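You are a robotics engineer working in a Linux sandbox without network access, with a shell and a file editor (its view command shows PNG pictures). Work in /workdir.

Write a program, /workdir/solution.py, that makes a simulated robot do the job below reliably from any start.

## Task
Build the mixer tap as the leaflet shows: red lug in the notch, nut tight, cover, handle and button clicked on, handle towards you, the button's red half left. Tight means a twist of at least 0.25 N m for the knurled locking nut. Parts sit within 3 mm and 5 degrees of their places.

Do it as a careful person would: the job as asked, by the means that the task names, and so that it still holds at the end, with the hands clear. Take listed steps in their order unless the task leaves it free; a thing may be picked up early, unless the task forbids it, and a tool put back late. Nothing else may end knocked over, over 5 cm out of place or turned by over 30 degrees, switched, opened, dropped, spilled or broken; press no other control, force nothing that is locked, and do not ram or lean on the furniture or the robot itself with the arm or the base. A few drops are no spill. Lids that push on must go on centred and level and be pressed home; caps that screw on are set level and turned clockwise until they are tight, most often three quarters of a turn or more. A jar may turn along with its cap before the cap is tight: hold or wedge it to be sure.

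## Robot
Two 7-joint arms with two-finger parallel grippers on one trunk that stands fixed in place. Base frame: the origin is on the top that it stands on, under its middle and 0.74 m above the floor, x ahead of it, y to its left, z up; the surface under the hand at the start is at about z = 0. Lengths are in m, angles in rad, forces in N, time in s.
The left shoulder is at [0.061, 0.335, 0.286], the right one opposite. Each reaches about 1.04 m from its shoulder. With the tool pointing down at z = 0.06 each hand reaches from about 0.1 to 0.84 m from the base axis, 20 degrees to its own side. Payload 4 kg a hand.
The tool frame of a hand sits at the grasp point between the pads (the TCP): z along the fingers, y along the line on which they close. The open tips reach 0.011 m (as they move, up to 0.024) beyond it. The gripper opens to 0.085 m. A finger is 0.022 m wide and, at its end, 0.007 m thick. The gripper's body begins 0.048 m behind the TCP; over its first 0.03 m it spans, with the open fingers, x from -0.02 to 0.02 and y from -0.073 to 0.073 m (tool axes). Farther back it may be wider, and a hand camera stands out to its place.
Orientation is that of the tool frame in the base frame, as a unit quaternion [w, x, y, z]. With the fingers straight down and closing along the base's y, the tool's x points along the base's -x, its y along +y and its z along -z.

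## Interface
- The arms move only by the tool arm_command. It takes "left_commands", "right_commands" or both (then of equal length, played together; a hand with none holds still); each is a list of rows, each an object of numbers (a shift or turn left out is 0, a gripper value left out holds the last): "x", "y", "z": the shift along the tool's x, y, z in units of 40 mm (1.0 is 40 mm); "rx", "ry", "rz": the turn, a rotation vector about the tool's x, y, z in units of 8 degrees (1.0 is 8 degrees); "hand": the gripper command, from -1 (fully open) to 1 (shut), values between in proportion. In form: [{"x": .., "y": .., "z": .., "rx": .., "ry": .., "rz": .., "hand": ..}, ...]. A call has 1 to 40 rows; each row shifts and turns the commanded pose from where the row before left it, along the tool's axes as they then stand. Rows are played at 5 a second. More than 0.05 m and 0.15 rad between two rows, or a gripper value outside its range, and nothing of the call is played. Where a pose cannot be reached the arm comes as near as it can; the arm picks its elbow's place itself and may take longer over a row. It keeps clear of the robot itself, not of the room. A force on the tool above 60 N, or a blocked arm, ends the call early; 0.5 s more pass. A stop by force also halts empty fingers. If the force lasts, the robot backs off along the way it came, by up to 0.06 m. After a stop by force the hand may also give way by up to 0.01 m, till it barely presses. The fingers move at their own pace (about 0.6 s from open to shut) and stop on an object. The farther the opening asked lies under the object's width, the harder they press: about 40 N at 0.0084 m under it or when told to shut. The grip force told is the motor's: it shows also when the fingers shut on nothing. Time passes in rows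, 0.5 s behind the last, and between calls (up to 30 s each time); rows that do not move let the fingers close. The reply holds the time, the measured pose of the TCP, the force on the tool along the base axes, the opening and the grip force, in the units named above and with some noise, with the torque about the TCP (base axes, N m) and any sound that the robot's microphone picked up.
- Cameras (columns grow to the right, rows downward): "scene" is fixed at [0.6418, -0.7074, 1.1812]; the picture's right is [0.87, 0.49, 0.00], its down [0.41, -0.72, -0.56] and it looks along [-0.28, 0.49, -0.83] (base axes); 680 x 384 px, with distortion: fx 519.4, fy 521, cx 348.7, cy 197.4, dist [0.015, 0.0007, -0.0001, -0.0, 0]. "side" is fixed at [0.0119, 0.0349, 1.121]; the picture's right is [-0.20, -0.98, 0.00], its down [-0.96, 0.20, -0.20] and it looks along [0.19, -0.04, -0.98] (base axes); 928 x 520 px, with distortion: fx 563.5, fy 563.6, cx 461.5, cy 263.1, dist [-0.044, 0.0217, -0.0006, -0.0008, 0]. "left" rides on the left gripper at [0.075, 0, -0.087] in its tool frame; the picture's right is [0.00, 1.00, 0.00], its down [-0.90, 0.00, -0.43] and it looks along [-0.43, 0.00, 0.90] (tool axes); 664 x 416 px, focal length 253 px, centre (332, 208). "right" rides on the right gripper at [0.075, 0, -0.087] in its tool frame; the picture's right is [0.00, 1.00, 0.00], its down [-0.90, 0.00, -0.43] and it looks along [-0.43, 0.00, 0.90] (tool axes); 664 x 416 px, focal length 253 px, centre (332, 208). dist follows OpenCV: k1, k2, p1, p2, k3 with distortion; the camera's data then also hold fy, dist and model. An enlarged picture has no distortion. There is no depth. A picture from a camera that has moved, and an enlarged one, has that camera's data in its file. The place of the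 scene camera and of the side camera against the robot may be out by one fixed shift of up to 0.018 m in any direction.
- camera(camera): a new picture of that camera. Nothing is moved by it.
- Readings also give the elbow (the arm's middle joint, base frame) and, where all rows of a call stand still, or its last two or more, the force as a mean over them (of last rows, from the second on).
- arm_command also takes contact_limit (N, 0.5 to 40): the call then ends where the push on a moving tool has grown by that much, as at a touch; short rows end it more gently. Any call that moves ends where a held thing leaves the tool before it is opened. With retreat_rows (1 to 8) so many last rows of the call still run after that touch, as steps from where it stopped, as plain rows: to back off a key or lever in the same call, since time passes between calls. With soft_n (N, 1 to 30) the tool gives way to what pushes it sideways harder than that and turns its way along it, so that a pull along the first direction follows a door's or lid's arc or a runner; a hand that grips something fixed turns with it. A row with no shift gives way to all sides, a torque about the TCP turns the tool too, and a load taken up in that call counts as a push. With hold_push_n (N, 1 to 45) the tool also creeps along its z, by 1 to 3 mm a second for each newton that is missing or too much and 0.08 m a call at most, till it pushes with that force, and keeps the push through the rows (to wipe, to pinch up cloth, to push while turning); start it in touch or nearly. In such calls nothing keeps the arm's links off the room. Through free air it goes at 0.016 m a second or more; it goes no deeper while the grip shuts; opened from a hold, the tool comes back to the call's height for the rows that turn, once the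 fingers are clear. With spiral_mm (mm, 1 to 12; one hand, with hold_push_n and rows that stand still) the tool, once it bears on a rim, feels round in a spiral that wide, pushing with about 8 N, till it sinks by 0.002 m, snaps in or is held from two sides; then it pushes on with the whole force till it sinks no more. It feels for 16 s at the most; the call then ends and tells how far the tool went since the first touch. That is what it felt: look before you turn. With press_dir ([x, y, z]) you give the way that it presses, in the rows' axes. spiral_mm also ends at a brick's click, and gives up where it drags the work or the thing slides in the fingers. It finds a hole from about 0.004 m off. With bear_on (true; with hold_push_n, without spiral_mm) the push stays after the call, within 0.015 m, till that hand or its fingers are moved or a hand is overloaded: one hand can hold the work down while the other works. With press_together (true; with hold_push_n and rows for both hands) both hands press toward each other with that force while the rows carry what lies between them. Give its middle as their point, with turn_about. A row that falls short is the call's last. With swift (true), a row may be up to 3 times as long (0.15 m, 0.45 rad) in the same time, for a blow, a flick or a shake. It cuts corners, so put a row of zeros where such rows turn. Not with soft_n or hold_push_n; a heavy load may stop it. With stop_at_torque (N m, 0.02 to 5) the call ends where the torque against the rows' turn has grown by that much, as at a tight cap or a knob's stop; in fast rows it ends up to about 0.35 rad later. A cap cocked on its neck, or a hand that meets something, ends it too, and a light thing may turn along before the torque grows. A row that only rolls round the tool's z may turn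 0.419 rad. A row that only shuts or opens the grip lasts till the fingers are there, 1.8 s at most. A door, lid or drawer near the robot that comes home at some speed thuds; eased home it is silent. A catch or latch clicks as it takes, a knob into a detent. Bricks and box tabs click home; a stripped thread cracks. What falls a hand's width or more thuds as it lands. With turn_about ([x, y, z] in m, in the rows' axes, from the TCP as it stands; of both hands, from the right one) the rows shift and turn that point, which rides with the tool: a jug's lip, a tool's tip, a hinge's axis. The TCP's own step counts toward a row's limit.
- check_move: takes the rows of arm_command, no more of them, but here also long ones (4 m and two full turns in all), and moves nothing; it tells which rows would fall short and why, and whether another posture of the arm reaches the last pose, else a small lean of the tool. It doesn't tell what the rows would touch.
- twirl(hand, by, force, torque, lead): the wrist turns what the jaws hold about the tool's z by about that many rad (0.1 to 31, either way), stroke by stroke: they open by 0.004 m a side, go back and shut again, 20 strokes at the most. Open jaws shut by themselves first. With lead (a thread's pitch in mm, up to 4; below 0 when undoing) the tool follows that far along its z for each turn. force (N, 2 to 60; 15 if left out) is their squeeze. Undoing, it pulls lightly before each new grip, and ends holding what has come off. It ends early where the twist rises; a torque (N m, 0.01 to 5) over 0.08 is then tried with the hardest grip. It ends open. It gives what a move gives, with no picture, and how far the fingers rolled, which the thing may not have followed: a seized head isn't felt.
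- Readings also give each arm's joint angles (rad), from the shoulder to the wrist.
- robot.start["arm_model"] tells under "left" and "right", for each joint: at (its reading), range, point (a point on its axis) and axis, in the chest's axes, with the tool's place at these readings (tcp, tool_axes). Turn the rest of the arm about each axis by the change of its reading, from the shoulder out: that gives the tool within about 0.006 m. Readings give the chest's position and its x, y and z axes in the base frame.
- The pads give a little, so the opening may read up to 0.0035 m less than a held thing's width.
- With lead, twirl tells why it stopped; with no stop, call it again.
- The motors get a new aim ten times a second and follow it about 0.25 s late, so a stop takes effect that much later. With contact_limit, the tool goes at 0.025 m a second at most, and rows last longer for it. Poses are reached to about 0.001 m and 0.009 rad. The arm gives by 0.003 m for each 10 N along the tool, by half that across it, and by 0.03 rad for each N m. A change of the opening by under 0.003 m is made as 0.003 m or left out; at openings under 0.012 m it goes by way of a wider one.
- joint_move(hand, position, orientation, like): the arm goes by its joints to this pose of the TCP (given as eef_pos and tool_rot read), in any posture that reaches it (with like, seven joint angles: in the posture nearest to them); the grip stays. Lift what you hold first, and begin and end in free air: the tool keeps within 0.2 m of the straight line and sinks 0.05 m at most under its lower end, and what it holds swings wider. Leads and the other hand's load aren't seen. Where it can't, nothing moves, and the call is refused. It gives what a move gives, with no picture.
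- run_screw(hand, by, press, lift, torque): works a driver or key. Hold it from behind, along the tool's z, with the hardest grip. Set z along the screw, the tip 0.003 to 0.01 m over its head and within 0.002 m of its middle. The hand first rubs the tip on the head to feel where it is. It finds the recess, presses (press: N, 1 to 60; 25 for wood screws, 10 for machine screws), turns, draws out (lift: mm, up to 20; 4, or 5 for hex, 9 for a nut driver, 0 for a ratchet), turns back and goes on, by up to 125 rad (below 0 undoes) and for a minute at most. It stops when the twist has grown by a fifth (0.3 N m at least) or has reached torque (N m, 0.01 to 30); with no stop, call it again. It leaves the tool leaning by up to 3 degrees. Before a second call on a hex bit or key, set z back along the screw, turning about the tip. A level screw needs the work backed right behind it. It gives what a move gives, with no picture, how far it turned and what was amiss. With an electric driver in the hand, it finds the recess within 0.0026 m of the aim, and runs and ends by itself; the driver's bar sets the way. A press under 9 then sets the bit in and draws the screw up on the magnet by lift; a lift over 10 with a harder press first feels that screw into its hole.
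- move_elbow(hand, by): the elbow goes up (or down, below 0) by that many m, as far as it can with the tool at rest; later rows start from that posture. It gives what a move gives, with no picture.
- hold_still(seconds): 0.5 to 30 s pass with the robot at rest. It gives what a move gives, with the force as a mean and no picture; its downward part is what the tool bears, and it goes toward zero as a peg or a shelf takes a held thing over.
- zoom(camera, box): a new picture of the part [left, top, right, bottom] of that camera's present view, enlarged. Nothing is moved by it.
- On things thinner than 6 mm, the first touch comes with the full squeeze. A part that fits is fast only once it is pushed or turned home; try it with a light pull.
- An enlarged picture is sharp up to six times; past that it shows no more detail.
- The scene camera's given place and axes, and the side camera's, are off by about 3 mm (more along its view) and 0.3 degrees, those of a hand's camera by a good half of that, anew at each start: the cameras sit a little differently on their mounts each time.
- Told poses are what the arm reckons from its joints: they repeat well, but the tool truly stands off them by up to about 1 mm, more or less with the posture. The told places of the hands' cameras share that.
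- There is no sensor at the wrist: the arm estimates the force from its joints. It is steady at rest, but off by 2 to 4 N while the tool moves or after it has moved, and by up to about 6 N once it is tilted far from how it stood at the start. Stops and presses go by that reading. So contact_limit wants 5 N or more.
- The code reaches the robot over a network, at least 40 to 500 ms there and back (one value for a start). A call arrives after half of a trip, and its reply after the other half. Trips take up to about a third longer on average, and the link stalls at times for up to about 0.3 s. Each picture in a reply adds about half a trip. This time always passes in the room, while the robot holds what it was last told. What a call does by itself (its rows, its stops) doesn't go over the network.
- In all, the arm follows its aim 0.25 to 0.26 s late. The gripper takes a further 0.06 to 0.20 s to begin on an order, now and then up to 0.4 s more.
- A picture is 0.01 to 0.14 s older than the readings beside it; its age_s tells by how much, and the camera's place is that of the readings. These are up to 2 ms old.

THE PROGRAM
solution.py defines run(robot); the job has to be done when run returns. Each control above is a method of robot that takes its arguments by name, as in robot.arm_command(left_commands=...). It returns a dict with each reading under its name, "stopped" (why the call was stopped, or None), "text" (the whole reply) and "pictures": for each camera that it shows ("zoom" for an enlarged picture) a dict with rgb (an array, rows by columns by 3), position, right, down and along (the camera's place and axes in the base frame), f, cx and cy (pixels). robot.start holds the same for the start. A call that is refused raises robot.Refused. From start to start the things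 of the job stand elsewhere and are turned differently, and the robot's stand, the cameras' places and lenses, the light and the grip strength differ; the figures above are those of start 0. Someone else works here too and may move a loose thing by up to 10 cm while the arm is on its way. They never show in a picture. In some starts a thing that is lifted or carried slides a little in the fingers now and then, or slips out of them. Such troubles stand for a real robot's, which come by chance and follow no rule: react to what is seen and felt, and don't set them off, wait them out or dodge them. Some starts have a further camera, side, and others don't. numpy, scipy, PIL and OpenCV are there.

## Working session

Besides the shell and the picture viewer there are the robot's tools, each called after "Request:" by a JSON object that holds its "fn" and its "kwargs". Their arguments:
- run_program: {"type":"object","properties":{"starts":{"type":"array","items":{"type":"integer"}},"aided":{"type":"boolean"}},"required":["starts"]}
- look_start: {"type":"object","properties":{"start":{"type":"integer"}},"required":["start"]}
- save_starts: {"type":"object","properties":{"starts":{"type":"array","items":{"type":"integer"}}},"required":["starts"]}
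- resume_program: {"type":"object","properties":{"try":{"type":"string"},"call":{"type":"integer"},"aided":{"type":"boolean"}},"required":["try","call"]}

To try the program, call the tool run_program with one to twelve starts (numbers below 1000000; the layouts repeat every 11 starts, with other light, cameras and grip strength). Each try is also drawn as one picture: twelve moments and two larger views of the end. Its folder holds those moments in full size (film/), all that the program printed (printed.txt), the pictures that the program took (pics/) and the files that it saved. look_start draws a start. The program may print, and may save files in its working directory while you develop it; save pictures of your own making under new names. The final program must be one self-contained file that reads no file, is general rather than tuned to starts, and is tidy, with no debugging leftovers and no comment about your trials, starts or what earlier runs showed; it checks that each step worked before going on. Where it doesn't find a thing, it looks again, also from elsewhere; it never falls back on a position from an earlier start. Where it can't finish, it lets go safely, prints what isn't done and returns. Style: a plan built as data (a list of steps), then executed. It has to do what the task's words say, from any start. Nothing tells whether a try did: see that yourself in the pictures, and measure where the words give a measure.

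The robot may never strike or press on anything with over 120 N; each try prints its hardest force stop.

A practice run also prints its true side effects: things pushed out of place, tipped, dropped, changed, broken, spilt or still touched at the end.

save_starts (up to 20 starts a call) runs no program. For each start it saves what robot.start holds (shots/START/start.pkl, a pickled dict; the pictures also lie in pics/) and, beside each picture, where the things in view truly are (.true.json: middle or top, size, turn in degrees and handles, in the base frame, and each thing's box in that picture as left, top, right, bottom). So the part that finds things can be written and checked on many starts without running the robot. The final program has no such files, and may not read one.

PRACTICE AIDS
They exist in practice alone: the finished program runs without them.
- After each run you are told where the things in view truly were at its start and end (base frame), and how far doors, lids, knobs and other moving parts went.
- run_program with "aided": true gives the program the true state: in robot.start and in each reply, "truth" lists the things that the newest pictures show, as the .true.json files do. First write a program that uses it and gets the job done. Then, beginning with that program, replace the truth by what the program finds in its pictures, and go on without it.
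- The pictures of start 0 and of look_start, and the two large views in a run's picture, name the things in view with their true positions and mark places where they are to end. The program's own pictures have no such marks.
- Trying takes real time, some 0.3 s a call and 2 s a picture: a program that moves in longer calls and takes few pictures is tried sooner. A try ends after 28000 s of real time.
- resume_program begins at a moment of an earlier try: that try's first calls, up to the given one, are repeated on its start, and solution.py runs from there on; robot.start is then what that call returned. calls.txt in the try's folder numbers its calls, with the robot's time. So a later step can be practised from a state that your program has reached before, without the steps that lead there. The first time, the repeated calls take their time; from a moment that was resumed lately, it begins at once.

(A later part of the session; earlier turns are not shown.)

```bash
cd /workdir && cat src/10_head.py src/15_colour.py src/30_parts.py
```

```text
"""Builds the mixer tap of the leaflet with two arms and their hand cameras.

Poses are 4x4 matrices in the base frame. A part's own frame has its origin in the middle of its
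underside, z along its axis and x towards its mark: the lug, the spout's nose, the lever, the red half.
"""
from contextlib import suppress
from dataclasses import dataclass, replace
from functools import cached_property
from itertools import islice, product

import cv2
import numpy as np
from scipy.optimize import least_squares
from scipy.spatial.transform import Rotation

MM = 1e-3
DEG = np.pi / 180
UP = np.array([0.0, 0.0, 1.0])


class Setback(Exception):
    """A move or a check failed; the step may be tried again."""


class Dropped(Setback):
    """The part isn't in the fingers any more."""


class Misplaced(Setback):
    """The part is on the tap, but not in its place."""


class Missing(Setback):
    """A thing wasn't seen from anywhere."""


# ---------------------------------------------------------------- geometry

def frame(position=(0, 0, 0), rotation=np.eye(3)):
    pose = np.eye(4)
    pose[:3, :3], pose[:3, 3] = rotation, position
    return pose


def twist(six):
    """The pose for a shift (first three values) and a rotation vector (last three)."""
    return frame(six[:3], Rotation.from_rotvec(six[3:]).as_matrix())


def spin(axis, angle):
    """Rotation matrices about axis 0, 1 or 2, for one angle or an array of them."""
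    angle = np.asarray(angle, float)
    i, j = (axis + 1) % 3, (axis + 2) % 3
    matrix = np.zeros(angle.shape + (3, 3))
    matrix[..., axis, axis] = 1
    matrix[..., i, i] = matrix[..., j, j] = np.cos(angle)
    matrix[..., j, i], matrix[..., i, j] = np.sin(angle), -np.sin(angle)
    return matrix


def turned(angle, axis=2):
    return frame(rotation=spin(axis, angle))


def raised(pose, height):
    return frame(UP * height) @ pose


def at_least(poses, height):
    lifted = np.array(poses)
    lifted[..., 2, 3] = np.maximum(lifted[..., 2, 3], height)
    return lifted


def carried(pose, points):
    return np.atleast_2d(points) @ np.swapaxes(pose[..., :3, :3], -1, -2) + pose[..., None, :3, 3]


def unit(vectors):
    return vectors / np.maximum(np.linalg.norm(vectors, axis=-1, keepdims=True), 1e-12)


def wrapped(angle, period=2 * np.pi):
    return (angle + period / 2) % period - period / 2


def heading(pose):
    return np.arctan2(pose[1, 0], pose[0, 0])


def tilt(pose):
    return np.arccos(np.clip(pose[2, 2], -1, 1))


def apart(a, b):
    """Distance and angle between two poses."""
    return np.linalg.norm(a[:3, 3] - b[:3, 3]), Rotation.from_matrix(a[:3, :3].T @ b[:3, :3]).magnitude()


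def halfway(a, b):
    return frame((a[:3, 3] + b[:3, 3]) / 2, Rotation.from_matrix([a[:3, :3], b[:3, :3]]).mean().as_matrix())


def circle(radius, height=0.0, count=72):
    angles = np.linspace(0, 2 * np.pi, count, endpoint=False)
    return np.column_stack([radius * np.cos(angles), radius * np.sin(angles), np.full(count, height)])


def hands_down(places, yaws, pitches=0.0):
    """Poses of the tool pointing down, its camera on the side given by the yaw; the pitch leans the wrist away from it."""
    rotations = spin(2, yaws) @ np.diag([1.0, -1.0, -1.0]) @ spin(1, pitches)
    poses = np.zeros(np.broadcast_shapes(rotations.shape[:-2], np.shape(places)[:-1]) + (4, 4))
    poses[..., :3, :3], poses[..., :3, 3], poses[..., 3, 3] = rotations, places, 1
    return poses


def grid(*values):
    """Every combination of the values, one array for each."""
    return [axis.ravel() for axis in np.meshgrid(*values, indexing="ij")]


# ---------------------------------------------------------------- colours

TABLE_COLOUR = np.array([84.0, 100.0, 89.5])


def hues(colours):
    """By how much green outweighs red, and blue (log ratios)."""
    logs = np.log(colours + 4)
    return logs[..., 1] - logs[..., 0], logs[..., 1] - logs[..., 2]


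def ramp(values, zero, one):
    return np.clip((values - zero) / (one - zero), 0, 1)


def colour_gain(rgb, otherwise):
    """The gain that gives the green table its standard colour, if enough of it is in the picture."""
    smooth = cv2.GaussianBlur(rgb.astype(np.float32), (0, 0), 1.5)
    a, b = hues(smooth)
    green = (a > 0) & (b > 0) & (a + b > 0.23) & (a + b < 0.6) & (smooth[..., 1] > 45)
    return TABLE_COLOUR / np.median(smooth[green], axis=0) if green.mean() > 0.1 else otherwise


def table(colours):
    a, b = hues(colours)
    return ramp(np.hypot(np.minimum(a - 0.17, (a - 0.17) / 2), (b - 0.11) / 1.5), 0.11, 0.06) * ramp(b, 0.03, 0.06)


def steel(colours):
    a, b = hues(colours)
    return ramp(np.hypot(a, b / 1.5), 0.25, 0.15) * (1 - table(colours)) * (colours[..., 1] > 0)


def white(colours):
    return steel(colours) * ramp(colours[..., 1], 90, 140)


def black(colours):
    return steel(colours) * ramp(colours[..., 1], 110, 80)


def brass(colours):
    a, b = hues(colours)
    return ramp(b, 0.06, 0.2) * ramp(a, 0.12, 0.04)


def yellow(colours):
    return brass(colours) * ramp(hues(colours)[1], 0.5, 0.75)


def wood(colours):
    a, b = hues(colours)
    return ramp(b, 0.04, 0.14) * ramp(a, -0.03, -0.15)


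def no_wood(colours):
    return 1 - wood(colours)


def red(colours):
    a, b = hues(colours)
    return ramp(-a - np.maximum(b, 0), 0.1, 0.5)


def blue(colours):
    return ramp(-hues(colours)[1], 0.05, 0.3)


# ---------------------------------------------------------------- the parts

def ring(radius, height):
    return circle(radius, height, 24)


def bar(start, end):
    return np.linspace(start, end, 24)


def mirrored(start, end):
    """A line and its mirror image on the part's other side."""
    return (start, end), (np.multiply(start, (1, -1, 1)), np.multiply(end, (1, -1, 1)))


def rectangle(x, y, height):
    """The sides of a level rectangle, short of its corners."""
    return (*mirrored((-0.85 * x, y, height), (0.85 * x, y, height)),
            *(((end, -0.85 * y, height), (end, 0.85 * y, height)) for end in (x, -x)))


def sectors(middles, reach):
    return tuple(middle + turn for middle in middles for turn in range(-reach, reach + 1, 15))


@dataclass(frozen=True)
class Grip:
    """A way to hold a part; lengths are in mm, angles in degrees."""
    width: float
    tips: float                         # height of the fingers' lowest corner in the part's frame
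    turns: tuple = tuple(range(0, 360, 15))
    leans: tuple = (0, 8, 16, 24)       # of the hand about the line of closing, either way
    offset: float = 0                   # of the TCP from the part's axis, along the line of closing
    ahead: float = 0                    # of the TCP from the part's axis, along the part's x
    play: float = 16                    # how much wider the fingers come and go
    felt: bool = False                  # a thin part: the tips first touch what it lies on
    rolls: bool = False                 # the part may roll between the pads, and the hand's camera can see it
    outline: Outline = None             # what still shows truly, if the fingers hide edges or are mirrored in them

    @property
    def opening(self):
        return (self.width + self.play) * MM

    def poses(self):
        """Tool poses in the part's frame, and the lean of each."""
        turns, leans = grid(np.array(self.turns) * DEG, np.unique(np.outer(self.leans, (-1, 1))) * DEG)
        to_low_corner = 17 * np.sin(leans) * self.felt
        heights = self.tips + (11 - np.abs(to_low_corner)) * np.abs(np.sin(leans))
        return np.array([hands_down(np.array([self.ahead, 0, height]) * MM, turn, lean)
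                         @ frame((aside * MM, self.offset * MM, -tip_reach(self.width * MM)))
                         for turn, lean, aside, height in zip(turns, leans, to_low_corner, heights)]), leans


@dataclass(frozen=True, eq=False)
class Kind:
    """How one sort of part looks and is held when it lies in one way; lengths are in mm and in its own frame."""
    name: str
    radius: float
    height: float
    outline: Outline
    paints: tuple                       # colour tests, each with the points at which it holds
    grip: Grip = None
    steering: Grip = None               # for turning it on the tap, if that isn't done by the same grip
    marks: tuple = ()                   # paints that tell which way the part is turned
    limb: tuple = ()                    # balls that cover what stands out from the round body
    rise: float = 0                     # of its origin above the table
    tip: float = 0                      # degrees by which its x dips
    ground: tuple = ()                  # paints of what it lies on
    sure: float = 0.4                   # the share of its edges that tells it from the parts under it

    @property
    def top(self):
        return np.array([0, 0, self.outline.circles[0][1] * MM])

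    @property
    def stance(self):
        return frame(UP * self.rise * MM, spin(1, self.tip * DEG))

    @property
    def limb_balls(self):
        return np.reshape(self.limb, (-1, 4)) * MM


def on_rest(kind, grip):
    """The thin ring as it lies on the rest's two rails, its x along them."""
    beside = np.vstack([bar((-32, y, -REST_HEIGHT), (32, y, -REST_HEIGHT)) for y in (-30, 30)])
    grip = replace(grip, turns=sectors((0, 180), 15))
    return replace(kind, rise=REST_HEIGHT, grip=grip, ground=((wood, ring(8, 0)), (no_wood, beside)))


REST_HEIGHT = 14
RAILS = Outline(lines=tuple(line for y in (11, 16) for line in mirrored((-45, y, 0), (45, y, 0))))
BLOCK = Outline(lines=rectangle(54.5, 74.5, 30))
BODY = Kind("tap body", 20.6, 118,
            Outline(((19.45, 118, ALL), (18.1, 118, ALL), (17.1, 117, ALL), (20.45, 116.4, ALL), (20.6, 106, NEAR))),
            ((brass, ring(18.8, 118)), (brass, ring(9, 118))))
GASKET = Kind("gasket", 28, 4, Outline(((28, 4, ALL), (22.3, 4, ALL), (21.05, 2.8, ALL), (28, 0, NEAR))),
              ((black, ring(25, 4)),), Grip(6.5, 0, leans=(24, 30), offset=24.5, play=10, felt=True),
              ground=((no_wood, ring(8, 4)),))
PLINTH = Kind("plinth ring", 29, 13, Outline(((26, 13, ALL), (21.1, 13, ALL), (29, 10.1, ALL))),
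              ((steel, ring(23.5, 13)),), Grip(58, 1.2), ground=((no_wood, ring(8, 13)),), sure=0.6)
SLIDE = Kind("slide ring", 26, 4.5, Outline(((26, 4.5, ALL), (22.3, 4.5, ALL), (21.05, 3.3, ALL), (26, 0, NEAR))),
             ((white, ring(24, 4.5)),), Grip(52, 0, felt=True), ground=((no_wood, ring(8, 4)),))
SPOUT = Kind("spout", 26, 50, Outline(((26.2, 50, ALL), (21.2, 50, ALL)), rods=((8.5, (37, 0, 27), (130, 0, 54.5)),)),
             ((steel, ring(23.5, 50)),), Grip(52, 20, sectors((0, 180), 30), leans=(0, 10, 20, 30)),
             steering=Grip(21, 30, (0, 180), ahead=85), marks=((steel, bar((45, 0, 33), (130, 0, 57))),),
             limb=(*np.linspace((40, 0, 28, 10), (160, 0, 63, 10), 8), (169, 0, 56, 10), (169, 0, 41, 10)),
             rise=0.5, tip=1)
BARREL = Outline(((12, 54.6, NEAR), (10.8, 55.8, NEAR), (16.5, 40, NEAR), (12, 40, NEAR)),
                 ((16.5, (0, 0, 3), (0, 0, 39)), (12, (0, 0, 41), (0, 0, 54))))
CARTRIDGE = Kind("cartridge", 16.5, 72,
                 Outline(((12, 55, ALL), *BARREL.circles[2:]), BARREL.rods, rectangle(4.45, 4.45, 71.2)),
                 ((white, ring(9, 56)), (blue, ring(14.5, 40))),
                 Grip(9, 57, (0, 90, 180, 270), leans=(0, 12, 24, 36), outline=BARREL),
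                 marks=((red, bar((18.2, -3.5, 40), (18.2, 3.5, 40))),))
NUT = Kind("nut", 24.8, 15, Outline(((23.8, 15, ALL), (13, 15, ALL), (24.8, 14, ALL))),
           ((brass, ring(18.5, 15)),), Grip(49.6, 2.5, leans=(0, 10, 20, 30)))
DOME = Kind("dome cover", 28.8, 24.5, Outline(((26.5, 20.5, ALL), (13.4, 24.5, ALL))),
            ((steel, ring(19, 23.5)),), Grip(57.6, 2.5))
LEVER = mirrored((25, 7.15, 18.7), (80, 7.15, 30.7))
HANDLE = Kind("handle", 20, 28, Outline(((19.5, 20.5, ALL), (4, 27.1, ALL)), lines=LEVER),
              ((steel, ring(12, 22)), (white, ring(1.5, 28))),
              Grip(40, 3.5, sectors((0, 180), 30), leans=(0, 10, 20, 30), rolls=True,
                   outline=Outline(((4, 27.1, ALL), (4, 22, NEAR), (19.1, 21.1, FAR), (20, 0.7, NEAR)),
                                   ((4, (0, 0, 22), (0, 0, 27)),), LEVER)),
              marks=((steel, bar((28, 0, 20), (82, 0, 32))),),
              limb=tuple(np.linspace((28, 0, 16, 8), (82, 0, 28, 8), 5)))
BUTTON = Kind("button", 10, 11.5,
              Outline(((8.3, 11.5, ALL), (10, 9.5, ALL), (10, 0, NEAR)), lines=(((0, -7, 11.5), (0, 7, 11.5)),)),
              ((lambda c: red(c) + blue(c), ring(5, 11.5)),), Grip(20, 1.5, rolls=True),
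              marks=((red, bar((3, -6, 11.5), (3, 6, 11.5))), (blue, bar((-3, -6, 11.5), (-3, 6, 11.5)))))
KINDS = (BODY, GASKET, on_rest(GASKET, GASKET.grip), PLINTH, SLIDE, on_rest(SLIDE, Grip(52, -6)),
         SPOUT, replace(SPOUT, rise=5.4, tip=12.3), CARTRIDGE, NUT, DOME, HANDLE, BUTTON)


# ---------------------------------------------------------------- finding the parts in pictures

@dataclass
class Sighting:
    kind: Kind
    pose: np.ndarray
    score: float
    eye: np.ndarray

    @property
    def top(self):
        return carried(self.pose, self.kind.top)[0]

    def miss(self, points):
        """By how much the line of sight misses the nearest of the points."""
        return np.linalg.norm(np.cross(points - self.eye, unit(self.top - self.eye)), axis=-1).min()


def painted(view, paints, poses):
    """How well the picture's colours agree with the paints, from 0 to 1, for a pose or an array of poses."""
    agreement = 1.0
    for test, points in paints:
        colours = view.colours(carried(poses, points * MM))
        shown = colours[..., 1] > 0
        agreement = agreement * (test(colours) * shown).sum(-1) / np.maximum(shown.sum(-1), len(points) / 3)
    return agreement


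def turns_of(view, kind, pose, paints):
    """The pose turned about the vertical in the ways that suit the paints; a mark out of sight faces away."""
    pivot, angles = carried(pose, kind.top)[0], np.arange(0, 360, 3) * DEG
    poses = np.array([frame(pivot) @ turned(angle) @ frame(-pivot) @ pose for angle in angles])
    agreement = painted(view, paints, poses)
    if agreement.max() < 0.15:
        agreement = poses[:, :2, 0] @ unit((pivot - view.eye)[:2])
    best = np.argsort(-agreement)[:90 if kind.limb else 30]
    return poses[best[agreement[best] >= (0.6 if kind.limb else 0.85) * agreement.max()]]


def lying(view, kind, guess, reach):
    """Fits a part that lies within reach of the guess, turned any way."""
    pose = scan(view, Outline(kind.outline.circles), [guess], reach)
    if kind.marks:
        pose = scan(view, kind.outline, turns_of(view, kind, pose, kind.marks), 2 * MM)
    elif kind.rise:
        pose = frame(pose[:3, 3], scan(view, RAILS, turns_of(view, kind, pose, kind.ground), 7 * MM)[:3, :3])
    rocking = 0.02 if kind.tip else 1e-4
    pose, quality = refine([view], kind.outline, pose, (3 * MM, 3 * MM, 0.3 * MM, rocking, rocking, 0.05))
    paints = kind.paints + kind.ground + (kind.marks if kind.limb else ())
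    return Sighting(kind, pose, quality * painted(view, paints, pose), view.eye)


def round_spots(view, kind, count=7):
    """Poses at which a view from above shows circles as large as the kind's first two, with table around them."""
    top = carried(kind.stance, kind.top)[0]
    scale = view.f / (view.eye[2] - top[2]) * MM
    radii = [radius * scale for radius, _, side in kind.outline.circles[:2] if side == ALL]
    half = int(max(radii)) + 3
    across, down = np.meshgrid(*[np.arange(-half, half + 1.0)] * 2)
    distance, angle = np.hypot(across, down), np.arctan2(down, across)
    band = sum(np.exp(-0.5 * (distance - radius) ** 2) for radius in radii)
    response = sum(cv2.filter2D(view.directions[..., axis], -1, band * wave(2 * angle) / band.sum())
                   for axis, wave in enumerate((np.cos, np.sin)))
    response *= ramp(cv2.blur(view.bare, (220, 220)), 0.03, 0.15)
    for _ in range(count):
        _, strength, _, pixel = cv2.minMaxLoc(response)
        if strength > 0.15:
            yield frame(view.on_level(pixel, top[2]) - top) @ kind.stance
        cv2.circle(response, pixel, 12, 0, -1)


def sightings(view, names):
    found = [lying(view, kind, guess, 2 * MM) for kind in KINDS if kind.name in names
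             for guess in round_spots(view, kind)]
    return [sighting for sighting in found if sighting.score > 0.2]


def agreed(found, names):
    """At most one sighting for each entry of names: those that most views agree on, no two on the same spot."""
    groups = []
    for sighting in sorted(found, key=lambda each: -each.score):
        group = next((group for group in groups if group[0].kind is sighting.kind
                      and np.linalg.norm(group[0].top - sighting.top) < 14 * MM), None)
        if group is None:
            groups.append([sighting])
        elif all(other.eye is not sighting.eye for other in group):
            group.append(sighting)
    names, chosen = list(names), []
    for group in sorted(groups, key=lambda group: -sum(each.score ** 2 for each in group)):
        best = group[0]
        if best.kind.name in names and best.score > 0.35 and all(best.miss(other.top) > 18 * MM for other in chosen):
            names.remove(best.kind.name)
            chosen.append(best)
    return chosen


def sighted(view, kind, guess, reach):
    """Fits an upright part at close range, where its size tells how far away it is."""
    away = unit(carried(guess, kind.top)[0] - view.eye)
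    guesses = [frame(away * depth) @ guess for depth in np.arange(-reach, reach, 1.5 * MM)]
    pose = scan(view, kind.outline, guesses, reach, level=False)
    return refine([view], kind.outline, pose, (5 * MM, 5 * MM, 5 * MM, 1e-5, 1e-5, 1e-5))


def gripped(view, kind, expected, tool):
    """Fits a part between the fingers: it may have slid along their pads, or turned on them."""
    grip, axes = kind.grip, tool[:3, :3]
    outline = grip.outline or kind.outline
    pivot = tool[:3, 3] + axes[:, 2] * (tip_reach(grip.width * MM) - 7 * MM)
    doubt, fits = (2 * MM, 2 * MM, 2 * MM, 0.04 if grip.offset else 0.003, 0.03, 0.03 if grip.rolls else 1e-4), []
    for sag, lean in product((0, -4, 4) if grip.offset else (0,), (0, -3, 3, -7, 7, -12, 12)):
        tipped = twist(np.append([0, 0, 0], axes[:, :2] @ (sag, lean) * DEG)) @ frame(-pivot) @ expected
        guesses = [frame(pivot + unit(pivot - view.eye) * depth * MM) @ tipped for depth in (0, -2, 2, -4, 4, -7, 7)]
        pose = scan(view, replace(outline, lines=()), guesses, 8 * MM, level=False)
        if grip.rolls:
            pose = scan(view, outline, [pose @ turned(angle * DEG) for angle in range(-16, 17, 2)], 0.5 * MM, level=False)
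        fits.append(refine([view], outline, pose, doubt, axes=axes))
    fits.append(refine([view], outline, expected, doubt, axes=axes))
    return max(fits, key=lambda fit: fit[1] - 0.6 * apart(fit[0], expected)[1])


def seated(view, kind, expected, reach):
    """Fits a part on the tap's axis, up to reach above its place, where it may also hang aslant or on the rim."""
    tube = np.append(expected[:2, 3], [BODY.height * MM, 20.5 * MM])
    level = [raised(expected, height) for height in np.arange(-3 * MM, reach, 1.5 * MM)]
    aslant = [guess @ twist((0, 0, 0, *turn)) for guess in level[3::2] for turn in circle(9 * DEG, count=8)]
    hooked = [raised(expected, tube[2] - tube[3] * np.tan(slope) - expected[2, 3]) @ twist((0, 0, 0, *turn))
              for slope in np.array([14, 19, 24, 29]) * DEG for turn in circle(slope, count=24)]
    fits = []
    for guesses in level[:8], level + aslant, hooked:
        pose = scan(view, Outline(kind.outline.circles), guesses, (0.7 + 1.5 * (guesses is hooked)) * MM, tube=tube)
        if kind.marks:
            pose = scan(view, kind.outline, turns_of(view, kind, pose, kind.marks), 0.5 * MM, tube=tube)
        rocking, aside = 0.01 + tilt(pose) / 4, (0.3 + 2 * tilt(pose)) * MM
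        pose, quality = refine([view], kind.outline, pose, (aside, aside, 2 * MM, rocking, rocking, 0.05), tube)
        sunk = pose[2, 3] - kind.radius * MM * np.sin(tilt(pose)) < expected[2, 3] - 3 * MM
        fits.append((pose, 0 if sunk else quality * ramp(painted(view, kind.paints[:1], pose), 0, 0.25)))
        if fits[0][1] > kind.sure + 0.1:
            break
    return max(fits, key=lambda fit: fit[1])


def swivelled(view, kind, expected):
    """Fits the heading of a part of which only the limb shows."""
    outline = replace(kind.outline, circles=())
    pose = scan(view, outline, [expected @ turned(angle) for angle in np.arange(0, 360, 0.5) * DEG], 0.2 * MM)
    return pose, refine([view], outline, pose, (MM, MM, MM, 0.01, 0.01, 0.01))[1]
```

```bash
cd /workdir && cat src/80_hands.py src/85_job.py src/90_plan.py | head -c 29500
```

```text
# ---------------------------------------------------------------- taking parts and putting them down

SQUEEZE = 12 * MM
LOOK_BACK, HOVER = 70 * MM, 12 * MM
CLEAR_OF_PARTS = 0.085
LOWEST_TCP = 0.09       # below this the palm would meet the top of the tap body


@dataclass
class Load:
    """A part in a hand; held is its pose in the tool frame."""
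    arm: Arm
    part: Part
    grip: Grip
    held: np.ndarray
    unfit: bool = False     # it can't be mounted as it is held
    offers: int = 0

    @property
    def pose(self):
        return self.arm.pose @ self.held

    @property
    def tips(self):
        """The height of the fingers' lowest corner in the part's frame, in mm."""
        corners = [(x * MM, 0, tip_reach(self.grip.width * MM)) for x in (-11, 11)]
        return carried(np.linalg.inv(self.held), corners)[:, 2].min() / MM

    def tool(self, poses):
        return poses @ np.linalg.inv(self.held)


class Handler(Seeker):
    """Picks parts up, carries them and lets go of them."""

    def __init__(self, robot, seats):
        super().__init__(robot, seats)
        self.load, self.failures = None, []

    def ways_on(self, arm, part, held, turns, start=None):
        """Routes that bring a held part onto the tap at one of the turns: from high above it to its lowest."""
        seat = part.seat
        tools = np.array([arm.tap @ turned(turn) for turn in turns]) @ np.linalg.inv(held)
        lowest = at_least(raised(tools, seat.home * MM), LOWEST_TCP)
        hover = raised(tools, seat.meets * MM + HOVER)
        poses = np.stack([at_least(raised(hover, 0.04), CARRY_HEIGHT), hover, lowest], axis=1)
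        return routes(arm, poses, hand_balls(part.kind.grip.opening), self.pillars(but=part, stack=False), self.room,
                      cargo=carried_balls(held, part.kind.limb_balls), start=start)

    def ways_to(self, tools, hand, pillars, bias):
        """Routes of either arm to the tool poses, from a place to look from, and up again; grips that failed cost more."""
        look = tools @ frame((0, 0, -LOOK_BACK))
        for failure in self.failures:
            near = np.linalg.norm(tools[:, :3, 3] - failure[:3, 3], axis=1) < 0.02
            bias = bias + 3 * near * (np.abs(tools[:, :3, 1] @ failure[:3, 1]) > 0.9)
        for arm in self.arms:
            poses = np.stack([arm.overhead(look, CARRY_HEIGHT), look, tools, arm.overhead(tools, CARRY_HEIGHT)], axis=1)
            yield from routes(arm, poses, hand, pillars, self.room, bias)[:24]

    def grasps(self, part):
        """Routes to the part, rated by how well the arm can then also bring it to its seat."""
        grip = part.kind.grip
        grips, leans = grip.poses()
        turns = [part.seat.turn * DEG] if part.kind.marks else YAWS[::4]
        for route in self.ways_to(part.pose @ grips, hand_balls(grip.opening), self.pillars(but=part), 3 * np.abs(leans)):
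            for onward in self.ways_on(route.arm, part, np.linalg.inv(grips[route.choice]), turns, route.joints[-1])[:1]:
                yield replace(route, cost=route.cost + onward.cost, choice=grip)

    def rescues(self, part):
        """Routes to a part that lies askew, rated by how near to upright the hand can then set it down."""
        solid, pillars = SOLIDS[part.name], np.vstack([self.pillars(but=part), part.pillars()[1:]])
        for waist in solid.waists:
            (grips, off_centre), hand = waist.poses(), hand_balls(waist.opening)
            spheres = carried_balls(part.pose @ grips, np.vstack([hand, hand_balls(waist.width * MM)]))
            clear = (spheres[..., 2] - TABLE_MARGIN * spheres[..., 3]).min(-1) > (-1.2 if waist.felt else 2) * MM
            clear &= (part.pose @ grips)[:, 2, 2] < -0.2
            if clear.any():
                tools, landings = part.pose @ grips[clear], solid.landings(grips[clear], hand)
                leans = np.arccos(-tools[:, 2, 2]) ** 2 + np.arccos(-(landings @ grips[clear])[:, 2, 2]) ** 2
                bias = 12 * np.arccos(landings[:, 2, 2]) + leans + 0.1 * off_centre[clear]
                yield from (replace(route, choice=waist) for route in self.ways_to(tools, hand, pillars, bias))

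    def approach(self, part):
        """Goes to above the part; where no usual grip gets at it, it counts as askew."""
        if part.pose is None:
            self.find_again(part)
        if not part.askew:
            with suppress(Setback):
                return self.take(self.grasps(part))
        with suppress(Setback):
            part.askew = True
            return self.take(self.rescues(part))
        part.lose(part.pose[:3, 3])
        raise Setback(f"no hand gets at the {part.name}")

    def fetch(self, part):
        """Takes the part so that it can be mounted; one that lies askew is first set upright."""
        for _ in range(6):
            route = self.approach(part)
            load = Load(route.arm, part, route.choice, np.linalg.solve(route.poses[2], part.pose), unfit=part.askew)
            load.arm.set_opening(load.grip.opening)
            load.arm.move(route.poses[1])
            if part.askew:
                load.arm.settle(route.poses[2] @ frame((0, 0, -0.045)))
                self.grasp(load)
                self.set_down()
            elif self.look_closely(load.arm, part):
                back = min(0.045, (part.kind.height - load.grip.tips + 4) * MM)
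                load.arm.settle(load.tool(part.pose) @ frame((0, 0, -back)))
                if self.still_there(load.arm, part):
                    return self.grasp(load)
        raise Setback(f"the {part.name} isn't where it was seen")

    def grasp(self, load):
        arm, part, grip = load.arm, load.part, load.grip
        goal = load.tool(part.pose)
        self.failures.append(goal)
        arm.line(raised(goal, -4 * MM * grip.felt), step=(2 if grip.felt else 4) * MM, contact_limit=6)
        short = (arm.pose[2, 3] - goal[2, 3]) / MM
        if short > 2.5 + part.askew:
            arm.line(arm.aim @ frame((0, 0, -0.04)))
            part.lose(part.pose[:3, 3])
            raise Setback(f"the fingers met something on their way to the {part.name}")
        if short < -2:
            arm.line(raised(goal, -0.5 * MM))
        arm.set_opening(grip.width * MM - SQUEEZE)
        load.held = np.linalg.solve(arm.pose, part.pose)
        self.load, part.pose = load, None
        arm.loaded, arm.cargo = True, carried_balls(load.held, part.kind.limb_balls)
        self.feel_hold()
        arm.line(raised(arm.aim, 0.035), step=8 * MM)
        self.feel_hold()
        self.failures.pop()

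    def low_way(self, goal, lift, extra_turn):
        """Tool poses that take the load straight to above the goal, just clear of loose parts and of the tap."""
        start, shares = self.load.pose, np.linspace(0, 1, 16)
        turn = Rotation.from_matrix(goal[:3, :3] @ start[:3, :3].T).as_rotvec()
        places = np.linspace(start[:3, 3], goal[:3, 3], len(shares))
        from_tap = np.linalg.norm(places[:, :2] - self.tap[:2, 3], axis=1)
        over_tap = max(self.stack_height(), self.load.part.seat.meets * MM) + HOVER + 5 * MM
        places[:, 2] = lift + np.interp(from_tap, (0.07, 0.2), (over_tap, CLEAR_OF_PARTS))
        rotations = spin(2, extra_turn * shares) @ Rotation.from_rotvec(np.outer(shares, turn)).as_matrix() @ start[:3, :3]
        return self.load.tool(np.array([frame(*each) for each in zip(places, rotations)]))

    def carry(self, choices):
        """Takes the load to above the second pose of one of the routes; low where that is clear, so it can't fall far."""
        load, arm, kind = self.load, self.load.arm, self.load.part.seat.kind
        ways = list(product(choices[:8], (0, 0.04, 0.09), (0, -2 * np.pi, 2 * np.pi)))
        if ways:
            paths = np.array([self.low_way(route.poses[1] @ load.held, lift, turn) for route, lift, turn in ways])
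            rims = np.vstack([circle(kind.radius - 6, height, 10) for height in (6, kind.height - 6)]) * MM
            moving = np.vstack([hand_balls(arm.opening), arm.cargo, carried_balls(load.held, balls(rims, 6 * MM))])
            bias = np.array([route.cost - choices[0].cost + 8 * lift + 0.05 * abs(turn) for route, lift, turn in ways])
            for path in routes(arm, paths, moving, self.pillars(), self.room, bias)[:5]:
                route = ways[path.choice][0]
                if path.cost < 4 and np.abs(path.joints[0] - arm.joints).max() < 2:
                    self.make_way(arm, np.vstack([path.joints[::3], route.joints[1:]]))
                    if "fall short" not in arm.check([*path.poses, *route.poses[1:]]):
                        arm.follow(path.poses)
                        return route
        return self.take(choices)

    def feel_hold(self):
        """Checks by the opening that the part is between the fingers, and as it was taken."""
        load, width = self.load, self.load.grip.width * MM
        if load.arm.opening < max(width - SQUEEZE, 0) + 1.5 * MM:
            raise Dropped(f"the {load.part.name} isn't in the fingers")
        if not load.unfit and not -4.5 * MM < load.arm.opening - width < 3 * MM:
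            load.unfit = True
            raise Setback(f"the {load.part.name} has turned in the fingers")

    def look_at_load(self):
        """Renews the part's pose in the hand; returns by how much it had shifted."""
        self.feel_hold()
        load, kind = self.load, self.load.part.seat.kind
        view = load.arm.zoom(carried(load.pose, kind.top)[0], (kind.radius + (24 if kind.limb else 12)) * MM)
        pose, quality = gripped(view, kind, load.pose, load.arm.pose)
        shift = apart(pose, load.pose)[0]
        if quality < 0.35:
            raise Setback(f"the {kind.name} isn't clear to see in the fingers")
        load.held = np.linalg.solve(load.arm.pose, pose)
        return shift

    def let_go(self, mounted):
        load, self.load = self.load, None
        load.arm.loaded, load.arm.cargo = False, NO_BALLS
        load.part.pose, load.part.mounted = load.part.seat.on(load.arm.tap) if mounted else load.pose, mounted
        load.arm.set_opening(load.grip.opening)

    def set_down(self, reserved=NO_BALLS):
        """Sets the load on bare table, away from the reserved balls: upright, or as near to that as the hand can."""
        load, kind = self.load, self.load.part.seat.kind
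        arm, pillars, hand = load.arm, np.vstack([self.pillars(), pillars_of(reserved)]), hand_balls(load.grip.opening)
        landing = SOLIDS[kind.name].landings(np.linalg.inv(load.held)[None], hand)[0]
        dx, dy, turn = grid(*[np.arange(-0.3, 0.31, 0.03)] * 2, YAWS[::3])
        spots = np.column_stack([load.pose[0, 3] + dx, load.pose[1, 3] + dy, np.zeros(len(dx))])
        space = np.minimum(self.room.gaps(balls(spots, 0)), np.min([beside(spots, each) for each in pillars], axis=0))
        chosen = np.flatnonzero(space > kind.radius * MM + 0.035)
        tools = load.tool(np.reshape([frame(spots[index], spin(2, turn[index])) for index in chosen], (-1, 4, 4)) @ landing)
        bias = (4 * np.hypot(dx, dy)[chosen] + 25 * np.maximum(0.1 - space[chosen], 0)
                + 0.3 * np.abs(tools[:, :3, 1] - arm.aim[:3, 1]).sum(-1))
        route = self.carry(routes(arm, np.stack([arm.overhead(tools, CARRY_HEIGHT), tools], axis=1),
                                  hand, pillars, self.room, bias, arm.cargo))
        arm.move(raised(route.poses[1], 0.025), step=0.025)
        arm.line(raised(route.poses[1], -3 * MM), step=2 * MM, contact_limit=6)
        self.let_go(mounted=False)
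        load.part.kind, load.part.pose = kind, route.poses[1] @ load.held
        if load.unfit:
            load.part.lose(load.part.pose[:3, 3])
        arm.line(arm.aim @ frame((0, 0, -0.05)), step=0.01)

    def recover(self, setback, part):
        """After a setback: notes where a dropped part left the hand, and starts afresh with one that doesn't go on."""
        load = self.load
        if load and isinstance(setback, Dropped):
            over_tap = np.linalg.norm((load.pose - self.tap)[:2, 3]) < 0.015
            self.let_go(mounted=over_tap)
            if not over_tap:
                load.part.lose(load.pose[:3, 3])
        elif load and (load.unfit or load.offers > 1):
            self.set_down()
        elif isinstance(setback, Misplaced) and not (part.clicked or part.covered):
            part.misfits += 1
            if part.misfits % 2 == 0:
                part.mounted, part.askew = False, True


# ---------------------------------------------------------------- building the tap

TIGHT, THREAD_PITCH, THREAD_START = 0.45, 1.5, 114
CLICK_FORCE = 38


class Job(Handler):
    """The steps of the plan; each may be called again after a setback."""

    def offer(self, part):
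        """Brings the part to just above where it meets the tap; returns its place there at height zero."""
        if self.load is None:
            self.fetch(part)
        load, seat = self.load, part.seat
        load.offers += 1
        turns = [seat.turn * DEG] if seat.kind.marks else YAWS
        route = self.carry(self.ways_on(load.arm, part, load.held, turns))
        self.feel_hold()
        place = load.arm.tap @ turned(turns[route.choice])
        load.arm.move(raised(route.poses[1], 5 * MM), step=0.025)
        for _ in range(3):
            shift = self.look_at_load()
            load.arm.settle(load.tool(raised(place, (seat.meets + 5) * MM)))
            if shift < 2 * MM:
                break
        return place

    def lower(self, place, height, force, step=2 * MM):
        """Lowers the load to the height (mm) or till it meets this force; returns the height that it came to."""
        load = self.load
        load.arm.line(load.tool(raised(place, height * MM)), step=step, contact_limit=force)
        return (load.pose[2, 3] - place[2, 3]) / MM

    def enter(self, place, height, slack):
        """Lowers the load to within slack of the height (mm); where it bears on a rim, feels for the way in."""
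        load = self.load
        if self.lower(place, height - 2, 7) > height + slack:
            load.arm.feel_round(7)
            reached = load.pose[2, 3] - place[2, 3]
            if reached / MM > height + slack:
                raise Setback(f"the {load.part.name} doesn't go on")
            load.held = np.linalg.solve(load.arm.pose, raised(place, reached))

    def confirm(self, part, height=2.5, turn=3.5):
        """Checks that the part is within this height (mm) and turn (degrees) of its seat, by a second look if need be."""
        for from_elsewhere in False, True:
            excess, twisted = self.inspect(part, from_elsewhere)
            if excess < height and abs(twisted) < turn:
                return
        raise Misplaced(f"the {part.name} sits {excess:.0f} mm high and {twisted:.0f} degrees round")

    def press(self, part, force):
        """Presses the part down with the finger tips, from where it was last seen."""
        seat = part.seat
        face = seat.kind.height * MM
        arm = self.stand_over(part.pose[2, 3] + face + seat.kind.radius * MM * tilt(part.pose) + 5 * MM, seat.press * MM)
        deepest = seat.home * MM + face + tip_reach(seat.press * MM) - 19 * MM
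        arm.line(raised(arm.aim, max(deepest, LOWEST_TCP) - arm.aim[2, 3]), step=MM, contact_limit=force)

    def turn_home(self, part):
        """Looks at a mounted part and turns it to its heading; returns by how much it stands above its seat."""
        excess, twisted = self.inspect(part)
        if abs(twisted) > 2:
            grip = part.seat.kind.steering or part.seat.kind.grip
            arm = self.stand_over(part.pose[2, 3] + (grip.tips + 1) * MM, grip.opening,
                                  yaws=heading(part.pose) + np.array(grip.turns) * DEG,
                                  aside=spin(2, heading(part.pose))[:, 0] * grip.ahead * MM)
            arm.set_opening(grip.width * MM - 2 * MM)
            arm.line(arm.tap @ turned(-twisted * DEG) @ np.linalg.solve(arm.tap, arm.aim), step=8 * MM)
            arm.set_opening(grip.opening)
            self.confirm(part, height=np.inf)
        return excess

    def unhook(self, part):
        """Pushes the high side of a ring off the body's rim, with the backs of the fingers."""
        arm = self.stand_over((BODY.height + 1) * MM, 0, yaws=np.arctan2(*part.pose[1::-1, 2]) + np.array([90, -90]) * DEG)
        arm.set_opening(26 * MM)

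    def tamp(self, part):
        """Presses down a ring that hangs on the tube. Below the fingers' reach, the next ring takes it along."""
        allowed = max(3, LOWEST_TCP / MM - 14 - part.seat.home - part.kind.height)
        excess = self.turn_home(part)
        if part.pose[2, 3] + BODY.radius * MM * np.tan(tilt(part.pose)) > (BODY.height - 1.5) * MM:
            self.unhook(part)
            excess = self.turn_home(part)
        if excess > allowed:
            self.press(part, 15)
            self.confirm(part, allowed)

    def drop_on(self, part):
        """For the ring that is held by its wall, where a finger stops on the rim. Let go, it slides down."""
        if not part.mounted:
            place, arm = self.offer(part), self.load.arm
            self.lower(place, part.seat.meets - 3, 6, MM)
            arm.line(raised(arm.pose, 0.8 * MM))
            self.let_go(mounted=True)
        self.tamp(part)

    def slide_on(self, part):
        if not part.mounted:
            place, load, seat = self.offer(part), self.load, part.seat
            deepest = max(seat.home + (1.5 - load.tips if load.tips < -1 else -2),
                          (LOWEST_TCP - load.tool(place)[2, 3]) / MM)
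            self.enter(place, np.clip(deepest + 2, seat.meets - 7, seat.meets - 3.5), 2)
            if deepest < seat.meets - 12:
                self.lower(place, deepest, 12, 4 * MM)
            self.let_go(mounted=True)
        self.tamp(part)

    def clear_below(self, spout):
        """Puts aside the parts that would be out of reach under the mounted spout."""
        limb = carried_balls(spout.seat.on(self.tap), spout.kind.limb_balls)
        if self.load:
            self.set_down(limb)
        for part in self.loose():
            if part is not spout and part.pose is None:
                self.find_again(part)
            if part is not spout and np.linalg.norm(limb[:, :2] - part.pose[:2, 3], axis=1).min() < 0.065:
                self.fetch(part)
                self.set_down(limb)

    def key_in(self, part):
        """For the cartridge: where its lug lands on the rim, it is tried a little to either side."""
        if not part.mounted:
            place, seat = self.offer(part), part.seat
            self.enter(place, seat.meets - 10, 3)
            for turn in (0, 4, -4, 8, -8):
                self.load.arm.move(self.load.tool(raised(place @ turned(turn * DEG), (seat.home + 12) * MM)), step=4 * MM)
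                if self.lower(place @ turned(turn * DEG), seat.home - 3, 8) < seat.home + 3.5:
                    break
            else:
                raise Setback("the lug doesn't find the notch")
            self.let_go(mounted=True)
        self.confirm(part)

    def screw_on(self, part):
        if not part.mounted:
            self.enter(self.offer(part), THREAD_START - 2, 5)
            self.let_go(mounted=True)
        excess, _ = self.inspect(part)
        arm = self.stand_over((part.seat.home + excess + NUT.grip.tips) * MM, NUT.grip.opening)
        stopped = arm.twirl(45, THREAD_PITCH, TIGHT)
        self.confirm(part, height=1.8)
        if "torque asked" not in (stopped or ""):
            raise Setback(f"the nut isn't tight: {stopped or 'it keeps turning'}")

    def click_on(self, part):
        seat, clicks = part.seat, sum(arm.clicks for arm in self.arms)
        if not part.mounted:
            self.enter(self.offer(part), seat.home, 4.5)
            self.let_go(mounted=True)
        self.turn_home(part)
        self.press(part, CLICK_FORCE)
        part.clicked |= sum(arm.clicks for arm in self.arms) > clicks
        self.confirm(part)
        if not part.clicked:
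            raise Setback(f"the {part.name} didn't click")

    def straighten(self, spout):
        """The spout swivels, and the nut may have taken it along."""
        spout.covered = True
        self.turn_home(spout)

    def withdraw(self):
        if self.load:
            self.set_down()
        for arm in self.arms:
            self.rise(arm)


# ---------------------------------------------------------------- the plan

@dataclass(frozen=True)
class Step:
    goal: str
    action: object
    seat: Seat = None


SPOUT_SEAT = Seat(SPOUT, 118, 51.5)
PLAN = [
    Step("parts found", Job.survey),
    Step("tap body measured", Job.measure_body),
    Step("gasket on the body", Job.drop_on, Seat(GASKET, 118, 30)),
    Step("plinth ring on the gasket", Job.slide_on, Seat(PLINTH, 118, 34)),
    Step("lower slide ring on", Job.slide_on, Seat(SLIDE, 118, 47)),
    Step("room made for the spout", Job.clear_below, SPOUT_SEAT),
    Step("spout on", Job.slide_on, SPOUT_SEAT),
    Step("upper slide ring on", Job.slide_on, Seat(SLIDE, 118, 101.5)),
    Step("cartridge in, its red lug in the notch", Job.key_in, Seat(CARTRIDGE, 118, 80)),
    Step("nut tight", Job.screw_on, Seat(NUT, 140, 108)),
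    Step("spout towards the robot", Job.straighten, SPOUT_SEAT),
    Step("dome cover clicked on", Job.click_on, Seat(DOME, 135, 108, press=34)),
    Step("handle clicked on, towards the robot", Job.click_on, Seat(HANDLE, 152, 135.5, press=0)),
    Step("button clicked on, red half left", Job.click_on, Seat(BUTTON, 165, 157.3, -90, press=0)),
    Step("hands clear", Job.withdraw),
]
ATTEMPTS = 10


def achieve(job, step):
    """Tries the step till its checks pass; tells whether they did."""
    setback, part = None, job.parts.get(step.seat)
    for _ in range(ATTEMPTS):
        try:
            if setback:
                job.recover(setback, part)
            step.action(job, *[part] * bool(part))
            return True
        except Setback as trouble:
            setback = trouble
            print(f"{step.goal}: {trouble}")
            if isinstance(trouble, Missing):
                break
    return False


def run(robot):
    job = Job(robot, [step.seat for step in PLAN if step.seat])
    for index, step in enumerate(PLAN):
        if not achieve(job, step):
            left = PLAN[index:-1] if achieve(job, PLAN[-1]) else PLAN[index:]
            print("Not done: " + "; ".join(step.goal for step in left))
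            return
    print("The tap is built.")
```

```bash
cd /workdir && cat src/80_hands.py src/85_job.py src/90_plan.py | tail -c +29501
```

```text
(no output)
```

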